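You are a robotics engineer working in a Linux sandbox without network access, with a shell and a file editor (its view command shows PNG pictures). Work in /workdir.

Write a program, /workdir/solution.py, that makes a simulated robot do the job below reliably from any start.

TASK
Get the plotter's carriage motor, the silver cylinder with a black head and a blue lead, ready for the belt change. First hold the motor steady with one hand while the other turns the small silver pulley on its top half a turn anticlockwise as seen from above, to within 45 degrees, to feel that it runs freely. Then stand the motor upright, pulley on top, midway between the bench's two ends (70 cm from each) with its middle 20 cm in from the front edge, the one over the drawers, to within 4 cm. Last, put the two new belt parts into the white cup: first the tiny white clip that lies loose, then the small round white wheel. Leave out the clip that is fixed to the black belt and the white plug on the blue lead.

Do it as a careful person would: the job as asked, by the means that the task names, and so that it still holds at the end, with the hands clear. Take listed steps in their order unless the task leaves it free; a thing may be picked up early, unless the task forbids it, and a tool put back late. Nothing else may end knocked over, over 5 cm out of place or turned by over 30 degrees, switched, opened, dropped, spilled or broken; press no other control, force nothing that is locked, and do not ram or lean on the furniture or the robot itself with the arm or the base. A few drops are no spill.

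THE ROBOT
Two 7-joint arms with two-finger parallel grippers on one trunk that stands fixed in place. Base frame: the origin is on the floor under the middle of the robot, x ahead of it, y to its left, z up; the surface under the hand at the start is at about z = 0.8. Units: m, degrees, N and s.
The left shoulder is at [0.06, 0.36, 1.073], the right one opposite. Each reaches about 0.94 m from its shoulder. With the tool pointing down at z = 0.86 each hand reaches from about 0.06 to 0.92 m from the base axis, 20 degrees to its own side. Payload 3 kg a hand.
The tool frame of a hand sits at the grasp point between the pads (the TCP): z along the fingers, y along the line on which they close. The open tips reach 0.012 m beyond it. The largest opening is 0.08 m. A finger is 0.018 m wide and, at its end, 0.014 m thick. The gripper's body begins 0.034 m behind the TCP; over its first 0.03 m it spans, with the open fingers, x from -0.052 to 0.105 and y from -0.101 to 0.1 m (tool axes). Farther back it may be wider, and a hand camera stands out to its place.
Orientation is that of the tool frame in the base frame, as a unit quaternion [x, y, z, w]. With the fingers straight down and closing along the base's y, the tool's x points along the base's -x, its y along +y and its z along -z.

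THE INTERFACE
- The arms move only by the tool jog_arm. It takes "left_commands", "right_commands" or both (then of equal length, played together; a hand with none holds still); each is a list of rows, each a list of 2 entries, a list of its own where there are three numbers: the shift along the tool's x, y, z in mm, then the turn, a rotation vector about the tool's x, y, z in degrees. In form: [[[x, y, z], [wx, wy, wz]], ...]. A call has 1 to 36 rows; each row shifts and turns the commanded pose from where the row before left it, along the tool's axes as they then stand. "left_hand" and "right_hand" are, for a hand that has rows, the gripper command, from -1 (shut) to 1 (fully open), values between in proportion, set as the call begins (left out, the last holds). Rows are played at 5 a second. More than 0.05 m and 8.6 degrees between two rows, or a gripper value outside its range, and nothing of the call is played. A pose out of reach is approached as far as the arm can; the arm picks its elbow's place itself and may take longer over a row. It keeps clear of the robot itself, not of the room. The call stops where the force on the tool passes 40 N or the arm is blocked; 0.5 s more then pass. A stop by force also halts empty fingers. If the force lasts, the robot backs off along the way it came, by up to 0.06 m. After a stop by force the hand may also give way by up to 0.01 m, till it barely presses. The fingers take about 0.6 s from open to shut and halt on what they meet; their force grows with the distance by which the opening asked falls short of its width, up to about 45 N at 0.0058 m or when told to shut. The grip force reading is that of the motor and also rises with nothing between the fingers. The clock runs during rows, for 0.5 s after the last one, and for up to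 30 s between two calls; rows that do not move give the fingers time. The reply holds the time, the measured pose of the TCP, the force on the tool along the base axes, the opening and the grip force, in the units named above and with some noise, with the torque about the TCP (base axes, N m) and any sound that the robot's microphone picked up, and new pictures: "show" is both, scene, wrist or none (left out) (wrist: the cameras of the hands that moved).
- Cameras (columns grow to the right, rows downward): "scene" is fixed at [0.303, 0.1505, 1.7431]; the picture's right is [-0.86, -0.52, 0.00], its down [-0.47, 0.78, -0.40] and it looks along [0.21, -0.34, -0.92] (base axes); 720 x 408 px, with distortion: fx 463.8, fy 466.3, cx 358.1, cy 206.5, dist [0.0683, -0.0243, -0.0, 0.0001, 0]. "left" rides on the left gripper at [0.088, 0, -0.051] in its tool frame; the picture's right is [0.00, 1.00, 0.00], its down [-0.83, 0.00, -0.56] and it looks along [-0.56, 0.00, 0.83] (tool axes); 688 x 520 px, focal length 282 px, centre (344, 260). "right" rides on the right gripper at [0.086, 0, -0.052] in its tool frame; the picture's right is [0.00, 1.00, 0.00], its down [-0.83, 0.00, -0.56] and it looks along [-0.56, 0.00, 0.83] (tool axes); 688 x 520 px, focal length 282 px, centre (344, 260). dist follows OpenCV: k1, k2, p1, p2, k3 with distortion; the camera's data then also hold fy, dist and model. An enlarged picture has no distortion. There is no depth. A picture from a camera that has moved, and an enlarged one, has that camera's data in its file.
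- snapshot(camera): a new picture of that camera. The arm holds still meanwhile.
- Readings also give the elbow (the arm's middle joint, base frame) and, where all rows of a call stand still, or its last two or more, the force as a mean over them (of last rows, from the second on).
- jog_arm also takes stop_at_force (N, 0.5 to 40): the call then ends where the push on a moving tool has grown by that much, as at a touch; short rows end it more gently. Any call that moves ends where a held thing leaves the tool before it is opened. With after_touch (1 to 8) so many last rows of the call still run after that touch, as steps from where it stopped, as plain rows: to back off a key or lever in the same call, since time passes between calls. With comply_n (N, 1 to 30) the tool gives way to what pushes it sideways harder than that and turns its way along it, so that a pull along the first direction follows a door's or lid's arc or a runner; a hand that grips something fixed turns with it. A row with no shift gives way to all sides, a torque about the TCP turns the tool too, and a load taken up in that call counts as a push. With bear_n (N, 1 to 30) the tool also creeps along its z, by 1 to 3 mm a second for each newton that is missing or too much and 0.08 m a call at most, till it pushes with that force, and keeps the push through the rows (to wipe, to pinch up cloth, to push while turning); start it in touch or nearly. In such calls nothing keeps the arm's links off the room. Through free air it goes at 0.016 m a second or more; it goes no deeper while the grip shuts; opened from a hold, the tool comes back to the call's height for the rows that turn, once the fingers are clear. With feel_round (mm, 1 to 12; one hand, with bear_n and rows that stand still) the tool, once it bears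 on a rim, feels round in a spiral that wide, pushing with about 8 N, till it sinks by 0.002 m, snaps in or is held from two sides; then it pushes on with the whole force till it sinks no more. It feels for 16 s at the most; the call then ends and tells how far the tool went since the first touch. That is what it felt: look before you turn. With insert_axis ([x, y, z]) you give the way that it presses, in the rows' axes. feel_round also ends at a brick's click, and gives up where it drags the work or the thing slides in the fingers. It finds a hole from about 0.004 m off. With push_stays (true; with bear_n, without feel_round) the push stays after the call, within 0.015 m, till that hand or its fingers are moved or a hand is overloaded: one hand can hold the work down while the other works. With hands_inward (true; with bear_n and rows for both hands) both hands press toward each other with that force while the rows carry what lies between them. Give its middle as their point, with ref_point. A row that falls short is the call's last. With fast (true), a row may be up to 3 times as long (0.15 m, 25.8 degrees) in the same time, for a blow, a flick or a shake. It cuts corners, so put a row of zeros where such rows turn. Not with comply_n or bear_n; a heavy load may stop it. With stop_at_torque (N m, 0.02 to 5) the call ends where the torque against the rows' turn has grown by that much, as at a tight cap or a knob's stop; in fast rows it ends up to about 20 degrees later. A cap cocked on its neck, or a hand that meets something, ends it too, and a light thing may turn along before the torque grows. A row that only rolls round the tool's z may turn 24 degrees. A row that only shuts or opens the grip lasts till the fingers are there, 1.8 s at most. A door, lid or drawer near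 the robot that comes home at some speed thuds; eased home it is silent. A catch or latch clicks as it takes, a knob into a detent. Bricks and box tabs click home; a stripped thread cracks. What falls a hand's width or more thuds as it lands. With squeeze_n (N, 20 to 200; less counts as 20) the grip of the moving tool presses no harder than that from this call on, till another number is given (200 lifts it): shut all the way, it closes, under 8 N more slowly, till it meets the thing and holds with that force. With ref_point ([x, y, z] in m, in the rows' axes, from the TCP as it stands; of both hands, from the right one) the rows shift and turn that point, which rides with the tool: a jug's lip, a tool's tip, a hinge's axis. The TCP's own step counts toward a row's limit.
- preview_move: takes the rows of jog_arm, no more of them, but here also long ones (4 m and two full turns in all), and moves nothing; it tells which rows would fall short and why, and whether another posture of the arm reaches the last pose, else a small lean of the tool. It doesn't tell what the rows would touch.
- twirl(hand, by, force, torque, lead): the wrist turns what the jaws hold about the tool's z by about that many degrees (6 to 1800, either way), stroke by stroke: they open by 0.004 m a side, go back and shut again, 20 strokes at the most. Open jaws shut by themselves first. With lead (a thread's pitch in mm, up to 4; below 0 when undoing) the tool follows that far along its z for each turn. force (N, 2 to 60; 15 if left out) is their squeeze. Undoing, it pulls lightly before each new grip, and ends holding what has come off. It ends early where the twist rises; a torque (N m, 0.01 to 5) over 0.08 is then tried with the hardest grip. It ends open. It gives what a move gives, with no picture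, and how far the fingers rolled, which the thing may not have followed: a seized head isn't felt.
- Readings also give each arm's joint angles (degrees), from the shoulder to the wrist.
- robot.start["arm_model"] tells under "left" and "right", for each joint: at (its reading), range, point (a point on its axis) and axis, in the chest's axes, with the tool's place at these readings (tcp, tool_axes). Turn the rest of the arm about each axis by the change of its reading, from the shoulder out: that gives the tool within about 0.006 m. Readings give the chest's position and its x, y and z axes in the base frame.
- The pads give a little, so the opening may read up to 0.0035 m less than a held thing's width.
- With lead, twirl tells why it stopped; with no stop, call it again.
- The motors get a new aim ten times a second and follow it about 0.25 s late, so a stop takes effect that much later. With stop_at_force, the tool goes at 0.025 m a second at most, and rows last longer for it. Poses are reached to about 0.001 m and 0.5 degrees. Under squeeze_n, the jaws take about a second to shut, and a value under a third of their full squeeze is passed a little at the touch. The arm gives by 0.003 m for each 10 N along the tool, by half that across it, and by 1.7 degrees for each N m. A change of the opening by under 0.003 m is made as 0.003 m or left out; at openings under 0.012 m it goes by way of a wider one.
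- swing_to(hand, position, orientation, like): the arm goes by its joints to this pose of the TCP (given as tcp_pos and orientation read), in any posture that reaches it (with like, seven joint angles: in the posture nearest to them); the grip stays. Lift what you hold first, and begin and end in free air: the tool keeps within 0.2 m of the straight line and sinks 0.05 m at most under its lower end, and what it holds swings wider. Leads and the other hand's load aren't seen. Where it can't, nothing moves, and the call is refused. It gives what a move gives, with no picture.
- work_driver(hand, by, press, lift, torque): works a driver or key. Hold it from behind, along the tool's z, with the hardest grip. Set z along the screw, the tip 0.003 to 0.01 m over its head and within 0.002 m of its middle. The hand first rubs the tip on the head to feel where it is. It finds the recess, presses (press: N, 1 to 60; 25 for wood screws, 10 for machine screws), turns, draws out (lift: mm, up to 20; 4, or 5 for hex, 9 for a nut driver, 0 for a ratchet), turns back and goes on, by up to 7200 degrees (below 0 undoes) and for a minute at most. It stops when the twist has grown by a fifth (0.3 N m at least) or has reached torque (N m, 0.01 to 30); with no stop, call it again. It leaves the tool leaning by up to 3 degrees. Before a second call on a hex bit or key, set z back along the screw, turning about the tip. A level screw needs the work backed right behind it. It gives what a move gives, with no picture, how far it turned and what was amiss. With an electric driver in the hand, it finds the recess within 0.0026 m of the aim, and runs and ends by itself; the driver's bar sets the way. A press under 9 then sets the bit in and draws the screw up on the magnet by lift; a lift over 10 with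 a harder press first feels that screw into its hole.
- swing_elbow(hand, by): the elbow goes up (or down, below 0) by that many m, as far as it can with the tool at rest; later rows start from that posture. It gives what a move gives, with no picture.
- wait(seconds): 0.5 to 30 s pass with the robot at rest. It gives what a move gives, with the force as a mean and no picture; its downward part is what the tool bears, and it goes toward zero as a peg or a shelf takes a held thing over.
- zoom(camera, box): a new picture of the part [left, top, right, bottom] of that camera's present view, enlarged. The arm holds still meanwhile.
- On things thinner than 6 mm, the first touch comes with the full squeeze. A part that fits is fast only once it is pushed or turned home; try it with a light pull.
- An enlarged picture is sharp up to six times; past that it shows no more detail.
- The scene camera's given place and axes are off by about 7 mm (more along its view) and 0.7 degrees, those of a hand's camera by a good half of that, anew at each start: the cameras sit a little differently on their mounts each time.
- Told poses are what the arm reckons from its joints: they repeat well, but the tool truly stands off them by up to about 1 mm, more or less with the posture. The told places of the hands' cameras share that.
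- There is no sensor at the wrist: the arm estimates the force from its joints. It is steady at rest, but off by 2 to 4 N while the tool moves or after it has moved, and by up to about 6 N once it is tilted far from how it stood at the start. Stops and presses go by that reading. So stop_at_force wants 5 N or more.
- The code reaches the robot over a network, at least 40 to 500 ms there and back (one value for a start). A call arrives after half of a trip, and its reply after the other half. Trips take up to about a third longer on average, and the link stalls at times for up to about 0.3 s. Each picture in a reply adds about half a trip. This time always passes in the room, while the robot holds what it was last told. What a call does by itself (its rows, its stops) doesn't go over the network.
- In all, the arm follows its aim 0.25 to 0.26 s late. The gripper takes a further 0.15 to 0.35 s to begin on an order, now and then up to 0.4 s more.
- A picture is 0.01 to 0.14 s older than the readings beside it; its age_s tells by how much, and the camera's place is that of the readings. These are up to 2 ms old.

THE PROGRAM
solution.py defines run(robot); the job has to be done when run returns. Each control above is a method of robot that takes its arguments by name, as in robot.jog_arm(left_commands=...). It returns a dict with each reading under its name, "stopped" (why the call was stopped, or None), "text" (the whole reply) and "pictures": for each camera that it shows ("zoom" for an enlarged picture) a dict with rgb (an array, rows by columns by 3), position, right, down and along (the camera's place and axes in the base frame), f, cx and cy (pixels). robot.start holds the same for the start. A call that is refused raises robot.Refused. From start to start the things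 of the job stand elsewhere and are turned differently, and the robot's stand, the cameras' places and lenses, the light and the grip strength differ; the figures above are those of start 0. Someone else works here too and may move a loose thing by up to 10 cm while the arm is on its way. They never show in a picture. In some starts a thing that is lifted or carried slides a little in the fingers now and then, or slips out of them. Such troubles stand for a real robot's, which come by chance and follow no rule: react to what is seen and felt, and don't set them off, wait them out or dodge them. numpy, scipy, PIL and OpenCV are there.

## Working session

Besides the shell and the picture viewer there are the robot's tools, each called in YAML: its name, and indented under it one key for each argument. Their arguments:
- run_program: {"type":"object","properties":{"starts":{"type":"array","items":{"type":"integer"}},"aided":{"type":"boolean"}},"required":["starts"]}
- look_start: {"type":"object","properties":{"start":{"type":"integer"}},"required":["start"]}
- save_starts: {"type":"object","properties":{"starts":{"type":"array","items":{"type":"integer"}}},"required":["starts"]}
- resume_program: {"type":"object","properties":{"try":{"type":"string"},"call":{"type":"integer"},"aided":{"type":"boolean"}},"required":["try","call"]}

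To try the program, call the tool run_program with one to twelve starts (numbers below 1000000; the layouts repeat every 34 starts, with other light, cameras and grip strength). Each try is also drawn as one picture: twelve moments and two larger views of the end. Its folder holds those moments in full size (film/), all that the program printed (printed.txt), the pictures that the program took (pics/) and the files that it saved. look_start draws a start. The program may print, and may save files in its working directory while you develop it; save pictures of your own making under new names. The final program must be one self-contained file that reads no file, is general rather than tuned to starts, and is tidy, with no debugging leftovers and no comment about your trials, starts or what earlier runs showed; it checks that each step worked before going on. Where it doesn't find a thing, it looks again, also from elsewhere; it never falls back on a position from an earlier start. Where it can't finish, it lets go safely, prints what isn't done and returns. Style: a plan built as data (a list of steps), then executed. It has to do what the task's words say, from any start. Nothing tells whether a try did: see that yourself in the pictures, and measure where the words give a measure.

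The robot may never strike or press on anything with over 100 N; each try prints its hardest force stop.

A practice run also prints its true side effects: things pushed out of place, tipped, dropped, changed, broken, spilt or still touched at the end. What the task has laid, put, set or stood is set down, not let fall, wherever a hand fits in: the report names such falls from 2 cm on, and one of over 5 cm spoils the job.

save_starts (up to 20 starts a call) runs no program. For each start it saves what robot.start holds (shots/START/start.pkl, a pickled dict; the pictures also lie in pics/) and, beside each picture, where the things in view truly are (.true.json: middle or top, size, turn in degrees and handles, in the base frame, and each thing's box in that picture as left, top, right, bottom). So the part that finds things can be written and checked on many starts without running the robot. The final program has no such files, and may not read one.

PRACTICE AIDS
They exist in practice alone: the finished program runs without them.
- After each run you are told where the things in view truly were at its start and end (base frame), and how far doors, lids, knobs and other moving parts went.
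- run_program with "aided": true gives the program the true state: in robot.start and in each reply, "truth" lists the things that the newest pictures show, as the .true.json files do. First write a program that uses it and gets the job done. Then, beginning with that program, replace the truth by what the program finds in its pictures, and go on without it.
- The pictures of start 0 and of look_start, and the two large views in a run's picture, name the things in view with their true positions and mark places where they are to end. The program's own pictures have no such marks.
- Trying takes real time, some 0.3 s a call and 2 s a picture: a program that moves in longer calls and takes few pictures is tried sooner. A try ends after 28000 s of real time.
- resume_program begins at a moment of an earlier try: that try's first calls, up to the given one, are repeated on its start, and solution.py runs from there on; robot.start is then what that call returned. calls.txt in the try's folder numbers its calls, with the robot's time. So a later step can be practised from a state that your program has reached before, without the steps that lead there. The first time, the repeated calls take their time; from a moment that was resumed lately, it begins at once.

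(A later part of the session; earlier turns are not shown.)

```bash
            for x, y, height, pitch in SURVEY[arm.side]:
                pose = camera_pose(np.add((x, y), shift), height, 0, pitch)
                if arm.reaches([pose]):
                    arm.move([pose])
                    views.append(arm.picture())
            if not views:
                raise Failed(f"the {arm.side} hand cannot get a view of the bench")
            if arm.offset is None:
                arm.calibrate(views)
            self.views += map(arm.interpret, views)
        self.bench = self.bench or find_bench(self.views)
        if self.bench is None:
            raise Failed("the bench's edges were not found")
        self.clutter = clutter(self.views, self.bench)
        self.blobs = small_things(self.views, self.bench)
        self.tell_from_clutter()

    def tell_from_clutter(self):
        for thing, reach in ((self.motor, 0.05), (self.cup, 0.06)):
            if thing:
                self.clutter = self.clutter[distance(self.clutter[:, :2], thing.xy) > reach]

    def look_down_on(self, xy, height):
        """A free arm and its view from straight above the place, or (None, None)."""
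        for arm in sorted(self.free_arms(), key=lambda a: distance(a.shoulder[:2], xy) + 0.08 * a.sign):
            view = self.alone(arm).look_down_on(xy, height)
            if view:
                return arm, view
        return None, None

    def locate(self, name, shape, known, turns=(0,)):
        """A tall thing as seen from above: where it was, else wherever a survey suggests."""
        def guesses():
            if known:
                yield known
            for again in range(3):
                if again or known:
                    self.survey()
                yield from likely_places(self.views, self.bench, shape, turns[::3], 3)

        for guess in guesses():
            for _ in range(3):
                view = self.look_down_on(guess.xy, shape.level + 0.22)[1]
                guess = view and view.find(guess, 0.13, turns)
                if not guess or guess.score < 0.6:
                    break
                if distance(guess.xy, view.eye[:2]) < 0.02:
                    return guess
        raise Failed(f"the {name} was not found")

    def locate_motor(self):
        self.motor = self.locate("motor", MOTOR, self.motor, np.arange(0, 360, 5))
        self.tell_from_clutter()

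    def locate_cup(self):
        self.cup = self.locate("cup", CUP, self.cup)
        self.tell_from_clutter()

    def locate_part(self, name):
        """The part as seen from above, and points on whatever lies round it."""
        def places():
            if name in self.last_seen:
                yield self.last_seen[name]
            for again in range(3):
                if again or name in self.last_seen:
                    self.survey()
                for blob in sorted(self.blobs, key=lambda b: unlikeness(b, name))[:5]:
                    yield blob.xy

        for xy in places():
            for _ in range(3):
                arm, view = self.look_down_on(xy, 0.27)
                near = white_blobs(view, Grid.around(xy, 0.14, 0.0007)) if view else []
                near = [blob for blob in near if distance(blob.xy, xy) < 0.015 or as_part(blob, name, self.motor)]
                if not near:
                    break
                xy = min(near, key=lambda blob: unlikeness(blob, name)).xy
                if distance(xy, view.eye[:2]) > 0.015:
                    continue
                close = white_blobs(arm.magnify(view, at_height(xy, 0), 0.045), Grid.around(xy, 0.03, 0.00025))
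                parts = [part for part in (as_part(blob, name, self.motor) for blob in close) if part]
                if not parts:
                    break
                part = max(parts, key=lambda found: found.score)
                self.last_seen[name] = part.xy
                return part, surroundings(view, part, (self.motor, self.cup))
        raise Failed(f"the {name} was not found")

    def confirm(self, arm, name, thing, least, slack):
        """The thing as the hand's camera sees it now; it must still be about where it was."""
        found = arm.look().find(thing, 2 * slack)
        if found.score < least or distance(found.xy, thing.xy) > slack:
            raise Failed(f"the {name} is no longer where it was")
        return found

    def obstacles(self, without=None, lowest=0.02):
        """Points on all that stands on the bench, but for one thing."""
        points = self.clutter[self.clutter[:, 2] > BENCH_Z + lowest - 0.001]
        things = [Thing(SMALL_THING, blob.xy) for blob in self.blobs if blob.sightings > 1]
        if without:
            points = points[distance(points[:, :2], without.xy) > 0.025]
            things = [thing for thing in things if distance(thing.xy, without.xy) > 0.015]
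        things += [thing for thing in (self.motor, self.cup) if thing is not without]
        return np.vstack([points, *(thing.skin() for thing in things)])

    def take_stock(self):
        self.survey()
        self.locate_cup()

    # ---- holding and letting go

    def check_grip(self, arm):
        load = self.loads[arm]
        if arm.opening < 0.4 * load.width:
            raise Failed(f"the {load.name} slipped out")

    def carry(self, arm, way):
        try:
            arm.move(way, step=0.02)
        finally:
            self.last_seen[self.loads[arm].name] = arm.pose.p[:2]
        self.check_grip(arm)

    def set_down(self, arm, xy, opening):
        """Lower the load till it stands on the bench, and let it go."""
        load = self.loads[arm]
        arm.creep(Pose(at_height(xy, load.hang - 0.001), arm.pose.R), step=0.002)
        arm.open(opening)
        del self.loads[arm]
        arm.withdraw()

    def let_go(self):
        """Put down what the hands hold and get them clear of the bench."""
        for arm in (self.right, self.left):
            load = self.loads.get(arm)
            if load and arm.opening > 0.003:
                if load.name != "motor":
                    points = self.obstacles(without=Thing(SMALL_THING, load.origin.p[:2]))
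                    start, end = load.backed_clear(arm.pose, points), load.backed_clear(load.origin, points)
                    self.carry(arm, [start, *low_way(arm, [start, end], load, points, 0.025, 0.01), end])
                self.set_down(arm, arm.pose.p if load.name == "motor" else load.origin.p, arm.gap)
            else:
                self.loads.pop(arm, None)
                arm.open(arm.gap)
                arm.withdraw()

    # ---- the motor

    def motor_goal(self):
        """Where the motor's axis has to stand."""
        middle = (spin(UP, self.motor.yaw) @ MOTOR_MIDDLE)[:2]
        return self.bench.front + GOAL_INSET * self.bench.inward - middle

    def hold_motor(self):
        arm = self.left
        if arm in self.loads:
            return
        self.locate_motor()
        self.alone(arm).ready()
        arm.open(0.08)
        for hold in hold_options(self.motor, self.obstacles(without=self.motor))[:10]:
            pose, goal = hold_pose(self.motor.xy, hold), hold_pose(self.motor_goal(), hold)
            try:
                arm.swing(raised(backed(pose, 0.07)), HOLD_JOINTS)
            except self.robot.Refused:
                continue
            if arm.reaches([backed(pose, 0.07), pose, goal, backed(goal, 0.07), raised(backed(goal, 0.07))]):
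                break
        else:
            raise Failed("the motor cannot be reached from the side")
        seen = self.confirm(arm, "motor", self.motor, 0.45, 0.008)
        pose = hold_pose((seen.xy + self.motor.xy) / 2, hold)
        arm.move([backed(pose, 0.07)], step=0.02)
        self.confirm(arm, "motor", self.motor, 0.45, 0.01)
        if arm.creep(pose):
            raise Failed("the hand met something on its way to the motor")
        self.confirm(arm, "motor", self.motor, 0.25, 0.01)
        if abs(arm.shut(40) - BARREL_WIDTH) > 0.005:
            raise Failed("the fingers did not close on the motor's barrel")
        self.loads[arm] = Load("motor", BARREL_WIDTH, 0.025, arm.pose)

    def read_turn(self, facing):
        """Look at the held motor from above and update how far its pulley has turned."""
        view = self.right.look_down_on(self.motor.xy, MOTOR.level + 0.20, facing)
        found = view and view.find(self.motor, 0.015, np.arange(-15, 16, 3))
        if not found or found.score < 0.35:
            raise Failed("the held motor cannot be seen from above")
        self.motor = found
        mark = pulley_mark(self.right.magnify(view, at_height(found.xy, PULLEY_TOP), 0.03), found)
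        if mark is not None and self.first_mark is None:
            self.first_mark = mark - self.turned
        elif mark is not None:
            self.turned += wrap(mark - self.first_mark - self.turned)

    def stroke_pulley(self, angle, facing):
        """Turn the pulley by the angle, in strokes with a new grip for each."""
        arm, count = self.right, int(abs(angle) / (STROKE + 3)) + 1
        step = angle / count

        def route(middle):
            first, last = (turn_pose(self.motor.xy, middle + side * step / 2) for side in (-1, 1))
            return [raised(backed(first, 0.05)), backed(first, 0.03), first, last, backed(last, 0.07)]

        middle = arm.first_in_reach([(abs(turn), facing + turn) for turn in (0, 12, -8, 24, 34)], route)
        if middle is None:
            raise Failed("the pulley is out of reach")
        entry, near, first, last, _ = route(middle)
        arm.open(0.032)
        arm.move([entry, near], step=0.02)
        if arm.creep(first):
            raise Failed("the hand met something on its way to the pulley")
        for _ in range(count):
            arm.move([first])
            if abs(arm.shut(20) - PULLEY_WIDTH) > 0.004:
                raise Failed("the fingers did not close on the pulley")
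            self.check_grip(self.left)
            arm.jog(arm.rows([Pose(arm.pose.p + last.p - first.p, last.R)], 0.02, 6))
            self.turned += wrap(attitude(arm.pose)[0] - attitude(first)[0])
            arm.open(0.032)
        arm.withdraw()

    def turn_pulley(self, angle):
        self.hold_motor()
        facing = attitude(self.left.pose)[0] + 168
        self.read_turn(facing)
        for _ in range(3):
            if abs(angle - self.turned) < 18:
                return
            self.stroke_pulley(angle - self.turned, facing)
            self.read_turn(facing)
        if abs(angle - self.turned) > 30:
            raise Failed(f"the pulley has turned by {self.turned:.0f} degrees")

    def motor_spot(self):
        """The goal, shifted a little if that leaves more room to the things beside it."""
        goal, points = self.motor_goal(), self.obstacles(without=self.motor)
        spots = [goal + reach * heading(a)[:2] for reach in (0, 0.008, 0.015) for a in range(0, 360, 45)]
        rooms = [distance(points[:, :2], spot).min() for spot in spots]
        best = np.argmin([distance(spot, goal) + 2 * max(0, 0.07 - room) for spot, room in zip(spots, rooms)])
        return spots[best], rooms[best]

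    def stand_motor(self):
        arm = self.left
        self.hold_motor()
        self.alone(arm)
        load, spot = self.loads[arm], self.motor_spot()[0]
        end = moved(arm.pose, np.r_[spot - self.motor.xy, 0])
        way = low_way(arm, [arm.pose, end], load, self.obstacles(without=self.motor, lowest=0.01), 0.008, 0.004)
        self.carry(arm, way)
        self.motor = replace(self.motor, xy=spot)
        self.set_down(arm, end.p, 0.08)
        self.check_motor()

    def check_motor(self):
        self.locate_motor()
        if distance(self.motor.xy, self.motor_goal()) > 0.026:
            raise Failed("the motor does not stand at its place")

    # ---- the parts

    def drop_options(self, arm, load, points):
        """(cost, facing) pairs for going down into the cup."""
        options = []
        for facing in range(-180, 180, 20):
            pose = Pose(at_height(self.cup.xy, 0.025), tool_axes(facing, 0))
            if max(arm.strain(pose), arm.strain(moved(pose, 0.07 * UP))) < 1:
                room = approach_room(pose, 0.03, points, (0, 0.03, 0.06))
                turn = abs(arm.twist(pose) - arm.twist(load.origin)) if load else 0
                options.append((arm.strain(pose) ** 2 + turn / 200 + 150 * max(0, 0.02 - room), facing))
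        return options

    def pick(self, name):
        """Take the part, if possible with a hand that also reaches the cup, and return that arm."""
        part, around = self.locate_part(name)
        points = np.vstack([self.obstacles(without=part), around])
        points = nearby(points, part.xy, 0.25)
        options = {arm: grasp_options(arm, part, points) for arm in self.arms}

        def effort(arm):
            drop = min(self.drop_options(arm, None, self.obstacles(without=self.cup)), default=(2.5,))[0]
            return min((cost for cost, _ in options[arm]), default=np.inf) + drop

        for arm in sorted(self.arms, key=effort):
            self.alone(arm).ready()
            grasp = arm.first_in_reach(options[arm], lambda g: [raised(backed(g.pose, 0.12)), backed(g.pose, 0.12), g.pose])
            if grasp:
                break
        else:
            raise Failed(f"the {name} is out of reach")
        arm.open(grasp.opening)
        arm.move([raised(backed(grasp.pose, 0.12))])
        self.check_tall_things(arm)
        arm.move([backed(grasp.pose, 0.12), backed(grasp.pose, 0.06)], step=0.02)
        self.check_tall_things(arm)
        seen = self.confirm(arm, name, part, 0.15, 0.007)
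        pose = moved(grasp.pose, np.r_[(seen.xy - part.xy) * ramp(seen.score, 0.1, 0.7), 0])
        if arm.creep(pose):
            raise Failed(f"the hand met something on its way to the {name}")
        self.confirm(arm, name, seen, 0.12, 0.007)
        width = arm.shut(25)
        if not 0.003 < width < max(part.shape.size) + 0.004:
            raise Failed(f"the fingers did not close on the {name}")
        self.loads[arm] = Load(name, max(width, grasp.width - 0.002), 0.013, arm.pose)
        self.blobs = [blob for blob in self.blobs if distance(blob.xy, part.xy) > 0.015]
        self.clutter = self.clutter[distance(self.clutter[:, :2], part.xy) > 0.025]
        return arm

    def check_tall_things(self, arm):
        """The cup and the motor must be where they were, as far as the hand's camera shows them."""
        view = arm.look()
        for name, thing in (("cup", self.cup), ("motor", self.motor)):
            seen = view.sample("near thing", thing.placed(thing.shape.solids)[0][1:])
            if np.isfinite(seen).mean() > 0.4 and np.nanmean(seen) < 0.7:
                raise Failed(f"the {name} is no longer where it was")

    def carry_to(self, arm, ends, points):
        """Carry the load to just short of the first of the end poses that can be reached, and return that."""
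        load = self.loads[arm]
        start = load.backed_clear(arm.pose, points) if load.rise_needed(arm.pose, points, 0.005) > 0 else arm.pose
        for end in ends:
            options = carry_options(arm, self.bench, start, load.backed_clear(end, points), load, points)
            way = arm.first_in_reach(options, lambda w: [start, *w[::4], w[-1], end], 4)
            if way:
                self.carry(arm, [start, *way])
                return end
        raise Failed(f"there is no way to carry the {load.name}")

    def set_aside(self, arm, towards):
        """Put the load down on the free spot nearest to a place, where both hands reach it."""
        load, points = self.loads[arm], self.obstacles(lowest=0)
        grid, top = bench_grid(self.bench, 0.03, margin=0.09)
        spots = [xy for xy in grid.xy[top] if distance(xy, self.motor_goal()) > 0.13
                 and all(a.strain(Pose(at_height(xy, 0.02), TOOL_DOWN)) < 0.9 for a in self.arms)]
        spots.sort(key=lambda xy: distance(xy, towards) + 10 * max(0, 0.07 - distance(points[:, :2], xy).min()))
        ends = [Pose(at_height(xy, load.hang), load.origin.R) for xy in spots[:12]]
        ends = [end for end in ends if approach_room(end, arm.gap, points) > 0.008]
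        end = self.carry_to(arm, ends, self.obstacles())
        self.set_down(arm, end.p, arm.gap)

    def lower_into_cup(self, arm):
        load = self.loads[arm]
        for _ in range(4):
            options = sorted(self.drop_options(arm, load, self.obstacles(without=self.cup)))[:5]
            lid = np.array([at_height(xy, CUP.level) for xy in Grid.around(self.cup.xy, 0.07, 0.014).xy.reshape(-1, 2)])
            ends = [drop_pose(self.cup, load, facing) for _, facing in options]
            end = self.carry_to(arm, ends, np.vstack([self.obstacles(), lid]))
            found = arm.look().find(self.cup, 0.12)
            shift = np.r_[found.xy - self.cup.xy, 0]
            if found.score < 0.4:
                self.locate_cup()
                continue
            self.cup = found
            if np.linalg.norm(shift) < 0.005:
                break
        else:
            raise Failed("the cup does not stay in its place")
        end = moved(end, shift)
        self.carry(arm, [raised(end, arm.pose.p[2] - BENCH_Z)])
        if arm.creep(moved(end, 0.008 * UP)):
            raise Failed(f"the {load.name} did not go down into the cup")
        arm.creep(end, step=0.002)
        self.check_grip(arm)
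        self.confirm(arm, "cup", self.cup, 0.25, 0.01)
        arm.open(load.width + RELEASE)
        del self.loads[arm]
        arm.withdraw()

    def put_in_cup(self, name):
        for _ in range(3):
            self.locate_cup()
            arm = self.pick(name)
            if self.drop_options(arm, None, self.obstacles(without=self.cup)):
                return self.lower_into_cup(arm)
            self.set_aside(arm, (self.last_seen[name] + self.cup.xy) / 2)
        raise Failed(f"no hand reaches both the {name} and the cup")

    def clear_hands(self):
        self.locate_cup()
        for arm in self.arms:
            arm.park()


Step = namedtuple("Step", "text action arguments", defaults=((),))

PLAN = [
    Step("look the bench over", Job.take_stock),
    Step("hold the motor steady", Job.hold_motor),
    Step("turn the pulley half a turn anticlockwise", Job.turn_pulley, (180,)),
    Step("stand the motor at its place", Job.stand_motor),
    Step("look the bench over again", Job.take_stock),
    Step("put the clip into the cup", Job.put_in_cup, ("clip",)),
    Step("put the wheel into the cup", Job.put_in_cup, ("wheel",)),
    Step("get the hands clear", Job.clear_hands),
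]
ATTEMPTS = 6


def attempt(job, action, *arguments):
    """Do something; returns what went wrong, or None."""
    try:
        action(job, *arguments)
    except (Failed, job.robot.Refused) as trouble:
        return str(trouble)
    return None


def run(robot):
    job = Job(robot)
    for number, step in enumerate(PLAN):
        for _ in range(ATTEMPTS):
            trouble = attempt(job, step.action, *step.arguments)
            if trouble is None:
                break
            print(f"{step.text}: {trouble}")
            attempt(job, Job.let_go)
        else:
            print("Not done: " + "; ".join(later.text for later in PLAN[number:]))
            return
    print("The job is done.")
E
cat > z_dev.py <<'E'


# ==== dev harness
import pickle as _pk, traceback as _tb, time as _time
_run = run
class _Proxy:
    def __init__(s, robot):
        s._r = robot; s.start = robot.start; s.Refused = robot.Refused; s.log = []; s.txt = open('log.txt', 'w'); s.clock = 0; s.all = {}
        s._keep('start', {}, robot.start)
    def _keep(s, name, kw, r):
        d = dict(r); d['pictures'] = {k: {a: (cv2.imencode('.png', b)[1] if a == 'rgb' else b) for a, b in p.items()} for k, p in r.get('pictures', {}).items()}
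        s.log.append((name, kw, d)); s.clock = r.get('clock', s.clock)
        for t in r.get('truth', []):
            o = s.all.get(t['name'])
            if o and 'centre' in t and t['name'] != 'cover screw' and 'screw' not in t['name'] and 'spring' not in t['name'] and np.linalg.norm(np.array(o['centre']) - t['centre']) > 0.002:
                s.say('   TRUTH', t['name'], t['centre'], t.get('yaw'), t.get('tilt'))
            s.all[t['name']] = t
    def say(s, *a):
        print(f'[{len(s.log)-1} {s.clock:.0f}s]', *a, file=s.txt, flush=True)
    def __getattr__(s, name):
        f = getattr(s._r, name)
        def call(**kw):
            try: r = f(**kw)
            except s.Refused as e:
                s.log.append((name, kw, {'refused': str(e)})); s.say('REFUSED', name, e); raise
            s._keep(name, kw, r)
            if r.get('stopped'): s.say('STOP', r['stopped'])
            if name == 'preview_move' and 'every row is in reach' not in r['text']: s.say('  preview:', r['text'][:200].replace('\n', ' '))
            if 'heard' in r.get('text', '') or 'sound' in r.get('text', ''): s.say('SOUND', [l for l in r['text'].split('\n') if 'heard' in l or 'sound' in l])
            return r
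        return call
def _short(x):
    if isinstance(x, Thing): return f'T({x.xy[0]:.4f},{x.xy[1]:.4f},{float(x.yaw):.0f},s{x.score:.2f})'
    if isinstance(x, Arm): return x.side
    if isinstance(x, Pose): return f'P({x.p[0]:.3f},{x.p[1]:.3f},{x.p[2]:.3f},f{attitude(x)[0]:.0f},p{attitude(x)[1]:.0f})'
    if isinstance(x, Grasp): return f'G({_short(x.pose)},{x.width:.3f},{x.opening:.3f})'
    if isinstance(x, (float, np.floating)): return f'{x:.4f}'
    if isinstance(x, np.ndarray): return str(x.round(4)) if x.size < 5 else f'<{len(x)}>'
    if isinstance(x, (View, Job, Shape)): return '_'
    if isinstance(x, (tuple, list)): return '(' + ','.join(map(_short, x)) + ')' if len(x) < 8 else f'[{len(x)} {_short(x[0])}..{_short(x[-1])}]'
    return str(x)[:40]
_px = None
def _trace(owner, name, extra=None):
    f = getattr(owner, name) if owner else globals()[name]
    def g(*a, **k):
        try: r = f(*a, **k)
        except Exception as e:
            _px.say(name, 'RAISED', repr(e)[:120]); raise
        _px.say(name, *map(_short, a), '->', _short(r), extra(*a) if extra else ''); return r
    setattr(owner, name, g) if owner else globals().__setitem__(name, g)
for _n in ('locate', 'locate_part', 'motor_spot', 'carry_to', 'set_down', 'let_go'): _trace(Job, _n)
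_trace(Job, 'survey', lambda j: f'bench {j.bench.front.round(4)} blobs ' + ' '.join(f'{b.xy.round(3)}x{b.sightings}' for b in j.blobs))
_trace(Job, 'read_turn', lambda j, f: f'turned {j.turned:.1f} first {j.first_mark}')
_trace(View, 'find'); _trace(None, 'camera_offset')
_trace(None, 'as_part', lambda b, n, m: '')
for _n in ('shut', 'creep', 'swing', 'open'): _trace(Arm, _n, lambda a, *r: f'at {_short(a.pose)} w {a.opening:.4f} F {a.reading[a.side+"_ft_force"]}')
_trace(Job, 'carry', lambda j, a, w: f'top {max(p.p[2] for p in w):.3f} w {a.opening:.4f}')
def run(robot):
    global _px
    _px = _Proxy(robot); t = _time.time()
    try: _run(_px)
    except Exception: _tb.print_exc()
    finally:
        if not hasattr(robot, 'replay'): _pk.dump(_px.log, open('log.pkl', 'wb'))
        print(f'clock {_px.clock:.0f} calls {len(_px.log)} real {_time.time()-t:.0f}')
E
cat > build.sh <<'E'
#!/bin/bash
cd /workdir/src
cat a_shapes.py b_vision.py c_arm.py d_plan.py e_job.py > clean.py
if [ "$1" = final ]; then cp clean.py ../solution.py; else cat clean.py z_dev.py > ../solution.py; fi
python3 -c "import ast;ast.parse(open('/workdir/solution.py').read())" && wc -l ../solution.py
E
chmod +x build.sh; ./build.sh; cd ../dev; cat > t4.py <<'E'
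from tv import *
exec(open('/workdir/src/c_arm.py').read()+open('/workdir/src/d_plan.py').read()+open('/workdir/src/e_job.py').read())
class FR:
    def __init__(s,st): s.start=pickle.load(open(f'/workdir/shots/{st}/start.pkl','rb'))
for st in ST:
    c=Case(st); j=Job(FR(st)); j.views=c.sv; j.bench=find_bench(c.sv)
    t0=time.time(); j.clutter=clutter(c.sv,j.bench); t1=time.time(); j.blobs=small_things(c.sv,j.bench); t2=time.time()
    j.motor=Thing(MOTOR,P(c,'motor pulley'),c.T['carriage motor']['yaw']+90); j.cup=Thing(CUP,P(c,'rinsing cup')); j.tell_from_clutter()
    def nm(xy):
        k=min(('spare belt clip','spare idler pulley','motor lead plug'),key=lambda n:distance(P(c,n),xy)); 
        return k.split()[-1] if distance(P(c,k),xy)<0.012 else str((xy-j.bench.front).round(2))
    print(st,len(j.clutter),'clip:',[(nm(b.xy),round(float(unlikeness(b,'clip')),1),int(b.sightings)) for b in sorted(j.blobs,key=lambda b:unlikeness(b,'clip'))][:6],len(j.blobs))
    print('     wheel:',[(nm(b.xy),round(float(unlikeness(b,'wheel')),1)) for b in sorted(j.blobs,key=lambda b:unlikeness(b,'wheel'))][:3])
    H=hold_options(j.motor,j.obstacles(without=j.motor)); t3=time.time()
    sp=j.motor_spot()
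    print('     ',H[0],mm(sp[0]-j.motor_goal()),round(sp[1],3),'t %.1f %.1f %.1f'%(t1-t0,t2-t1,t3-t2))
    j.motor=replace(j.motor,xy=sp[0])
    for name,tn in(('clip','spare belt clip'),('wheel','spare idler pulley')):
        part=Thing(PARTS[name][0],P(c,tn),c.T[tn]['yaw']+90); pts=nearby(j.obstacles(without=part),part.xy,0.25); t=time.time(); s=''
        for arm in j.arms:
            o=grasp_options(arm,part,pts); d=min(j.drop_options(arm,None,j.obstacles(without=j.cup)),default=None)
            if o:
                k,g=min(o,key=lambda x:x[0]); s+=f' {arm.side} {k:.2f} f{attitude(g.pose)[0]:.0f} p{attitude(g.pose)[1]:.0f} w{g.width} o{g.opening:.3f} room {approach_room(g.pose,g.opening,pts):.3f} drop {d and round(d[0],2)} |'
        print('     ',name,s,'%.1f'%(time.time()-t))
E
python3 t4.py
```

```text
1367 ../solution.py
1 19534 clip: [('clip', 0.6, 4), ('plug', 0.7, 6), ('pulley', 1.4, 5), ('[0.28 0.11]', 1.5, 3), ('[0.3  0.11]', 1.5, 3), ('[0.23 0.09]', 1.8, 2)] 18
     wheel: [('plug', 0.4), ('pulley', 0.7), ('clip', 0.9)]
      Hold(facing=116, pitch=-75, height=0.055) [0. 0.] 0.08 t 0.3 3.8 2.0
      clip  left 1.15 f83 p0 w0.016 o0.034 room 0.010 drop None | right 0.65 f83 p0 w0.016 o0.034 room 0.010 drop 0.09 | 1.3
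      wheel  left 0.00 f-14 p0 w0.024 o0.042 room 0.030 drop None | right 0.43 f46 p12 w0.024 o0.042 room 0.030 drop 0.09 | 2.0
2 16470 clip: [('plug', 0.6, 7), ('pulley', 1.3, 4), ('[0.27 0.12]', 1.9, 3), ('[ 0.27 -0.01]', 2.0, 1), ('[0.31 0.07]', 2.1, 2), ('clip', 2.1, 3)] 15
     wheel: [('pulley', 0.5), ('plug', 0.6), ('[ 0.5  -0.23]', 2.3)]
      Hold(facing=116, pitch=-75, height=0.055) [0. 0.] 0.09 t 0.3 3.7 1.7
      clip  left 2.73 f-239 p-24 w0.016 o0.037 room 0.009 drop None | right 0.74 f46 p12 w0.009 o0.027 room 0.023 drop 0.0 | 0.4
      wheel  left 0.00 f-63 p0 w0.024 o0.042 room 0.017 drop None | right 1.46 f-168 p-24 w0.024 o0.042 room 0.030 drop 0.0 | 1.3
5 17579 clip: [('plug', 1.0, 5), ('[ 0.46 -0.56]', 1.5, 1), ('[ 0.27 -0.02]', 1.5, 1), ('[0.3  0.04]', 1.7, 3), ('[ 0.48 -0.56]', 1.8, 1), ('[0.33 0.06]', 1.8, 2)] 22
     wheel: [('plug', 0.7), ('[ 0.28 -0.01]', 1.9), ('pulley', 2.1)]
      Hold(facing=123, pitch=-75, height=0.055) [0. 0.] 0.076 t 0.3 2.7 2.1
      clip  left 0.94 f-261 p-12 w0.009 o0.027 room 0.016 drop None | right 0.37 f-261 p0 w0.009 o0.027 room 0.020 drop 0.0 | 1.1
      wheel  left 0.49 f-60 p12 w0.024 o0.042 room 0.013 drop None | right 0.55 f-60 p12 w0.024 o0.042 room 0.013 drop 0.0 | 5.5
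6 17596 clip: [('clip', 0.6, 3), ('plug', 0.9, 6), ('pulley', 1.2, 4), ('[0.32 0.05]', 1.3, 2), ('[0.28 0.11]', 1.4, 5), ('[0.3  0.11]', 1.5, 3)] 18
     wheel: [('pulley', 0.4), ('plug', 0.5), ('clip', 0.7)]
      Hold(facing=116, pitch=-75, height=0.055) [0. 0.] 0.076 t 0.3 4.1 3.0
      clip  right 0.96 f84 p-12 w0.009 o0.030 room 0.013 drop 0.0 | 0.5
      wheel  left 0.00 f-46 p0 w0.024 o0.042 room 0.029 drop None | right 0.81 f44 p12 w0.024 o0.042 room 0.024 drop 0.0 | 1.6
8 18290 clip: [('clip', 0.5, 7), ('[0.25 0.09]', 1.4, 2), ('pulley', 1.6, 5), ('[ 0.24 -0.05]', 1.6, 1), ('plug', 1.8, 3), ('[ 0.47 -0.57]', 1.9, 2)] 21
     wheel: [('clip', 0.7), ('pulley', 0.9), ('plug', 1.5)]
      Hold(facing=116, pitch=-75, height=0.055) [ 5.7 -5.7] 0.07 t 0.3 2.8 1.8
      clip  left 0.30 f-24 p12 w0.009 o0.027 room 0.015 drop None | right 0.30 f-24 p12 w0.009 o0.027 room 0.015 drop 0.0 | 2.5
      wheel  left 0.62 f44 p0 w0.024 o0.042 room 0.007 drop None | right 0.81 f44 p0 w0.024 o0.042 room 0.007 drop 0.0 | 4.2
9 18530 clip: [('plug', 0.6, 6), ('clip', 0.6, 4), ('[0.31 0.11]', 1.8, 1), ('[0.3  0.09]', 2.2, 1), ('pulley', 2.3, 5), ('[0.32 0.08]', 2.5, 1)] 12
     wheel: [('plug', 0.6), ('clip', 0.9), ('pulley', 1.5)]
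      Hold(facing=116, pitch=-75, height=0.055) [-5.7 -5.7] 0.07 t 0.3 3.1 1.6
      clip  left 1.25 f-70 p12 w0.009 o0.027 room 0.014 drop 0.96 | right 0.00 f-70 p0 w0.009 o0.027 room 0.021 drop 0.0 | 0.4
      wheel  left 0.50 f-58 p12 w0.024 o0.042 room 0.012 drop 0.96 | right 0.50 f-58 p12 w0.024 o0.042 room 0.012 drop 0.0 | 4.1
12 15842 clip: [('clip', 0.6, 4), ('plug', 0.9, 6), ('pulley', 1.3, 3), ('[ 0.27 -0.04]', 1.4, 1), ('[0.21 0.25]', 1.8, 1), ('[0.23 0.09]', 2.1, 1)] 17
     wheel: [('pulley', 0.5), ('clip', 0.6), ('plug', 1.1)]
      Hold(facing=116, pitch=-75, height=0.055) [0. 0.] 0.089 t 0.3 3.0 1.8
      clip  left 2.24 f-176 p-24 w0.009 o0.027 room 0.006 drop None | right 1.10 f4 p12 w0.009 o0.027 room 0.005 drop 0.0 | 0.5
      wheel  left 0.00 f-34 p0 w0.024 o0.042 room 0.027 drop None | right 1.02 f56 p12 w0.024 o0.042 room 0.019 drop 0.0 | 1.1
16 17870 clip: [('clip', 0.6, 4), ('plug', 0.9, 4), ('pulley', 1.5, 3), ('[ 0.39 -0.03]', 1.7, 3), ('[ 0.42 -0.03]', 1.8, 4), ('[ 0.51 -0.22]', 2.6, 3)] 11
     wheel: [('plug', 0.6), ('pulley', 0.7), ('clip', 1.0)]
      Hold(facing=116, pitch=-75, height=0.06) [0. 0.] 0.161 t 0.3 3.7 1.7
      clip  left 0.98 f-92 p0 w0.009 o0.027 room 0.016 drop 0.05 | right 0.00 f-92 p0 w0.009 o0.027 room 0.016 drop 0.0 | 0.6
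      wheel  left 0.00 f-29 p0 w0.024 o0.042 room 0.030 drop 0.05 | right 0.85 f46 p12 w0.024 o0.042 room 0.025 drop 0.0 | 1.4
20 16251 clip: [('clip', 0.6, 3), ('plug', 0.7, 4), ('pulley', 1.1, 4), ('[ 0.25 -0.01]', 1.6, 1), ('[0.24 0.13]', 1.8, 2), ('[0.17 0.09]', 2.3, 3)] 14
     wheel: [('pulley', 0.3), ('plug', 0.5), ('clip', 0.7)]
      Hold(facing=116, pitch=-75, height=0.055) [-5.7  5.7] 0.07 t 0.3 3.5 2.1
      clip  right 0.33 f-38 p0 w0.009 o0.027 room 0.011 drop 0.0 | 0.4
      wheel  left 0.00 f-36 p0 w0.024 o0.042 room 0.030 drop None | right 1.10 f39 p12 w0.024 o0.042 room 0.030 drop 0.0 | 1.3
24 18432 clip: [('clip', 0.5, 6), ('plug', 1.4, 4), ('[ 0.27 -0.02]', 1.7, 1), ('[0.24 0.11]', 1.7, 4), ('[ 0.26 -0.03]', 1.7, 1), ('[0.31 0.07]', 2.1, 2)] 17
     wheel: [('clip', 0.7), ('plug', 1.1), ('[ 0.27 -0.02]', 1.8)]
      Hold(facing=116, pitch=-75, height=0.055) [0. 0.] 0.073 t 0.3 3.3 2.1
      clip  left 5.56 f44 p12 w0.016 o0.034 room -0.003 drop None | right 1.64 f-46 p-35 w0.009 o0.027 room 0.005 drop 0.1 | 1.9
      wheel  left 1.05 f40 p-12 w0.024 o0.042 room 0.006 drop None | right 1.43 f40 p-12 w0.024 o0.042 room 0.006 drop 0.1 | 5.1
```

```bash
cd /workdir; ls; ls src dev runs; wc -l src/*.py; cat src/build.sh build.sh 2>/dev/null
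```

```text
dev
pics
runs
shots
solution.py
src
start0
dev:
ba.pkl
ba.py
base.py
col.py
ds.py
ex1.py
ex2.py
ex3.py
ex4.py
head.py
kin.py
m.png
m0.png
m1.png
m2.png
mont.py
pad.pkl
pad.py
pad2.py
pad3.py
pk.py
sh.py
t1.py
t2.py
t3.py
t4.py
tab.py
tab2.py
tv.py

runs:
003_start0
004_start0
005_start0
006_start1
006_start12
006_start16
006_start2
006_start20
006_start24
006_start5
006_start6
006_start8
006_start9

src:
a_shapes.py
b_vision.py
build.sh
c_arm.py
clean.py
d_plan.py
e_job.py
z_dev.py
   193 src/a_shapes.py
   302 src/b_vision.py
   207 src/c_arm.py
  1302 src/clean.py
   136 src/d_plan.py
   464 src/e_job.py
    65 src/z_dev.py
  2669 total
#!/bin/bash
cd /workdir/src
cat a_shapes.py b_vision.py c_arm.py d_plan.py e_job.py > clean.py
if [ "$1" = final ]; then cp clean.py ../solution.py; else cat clean.py z_dev.py > ../solution.py; fi
python3 -c "import ast;ast.parse(open('/workdir/solution.py').read())" && wc -l ../solution.py
```

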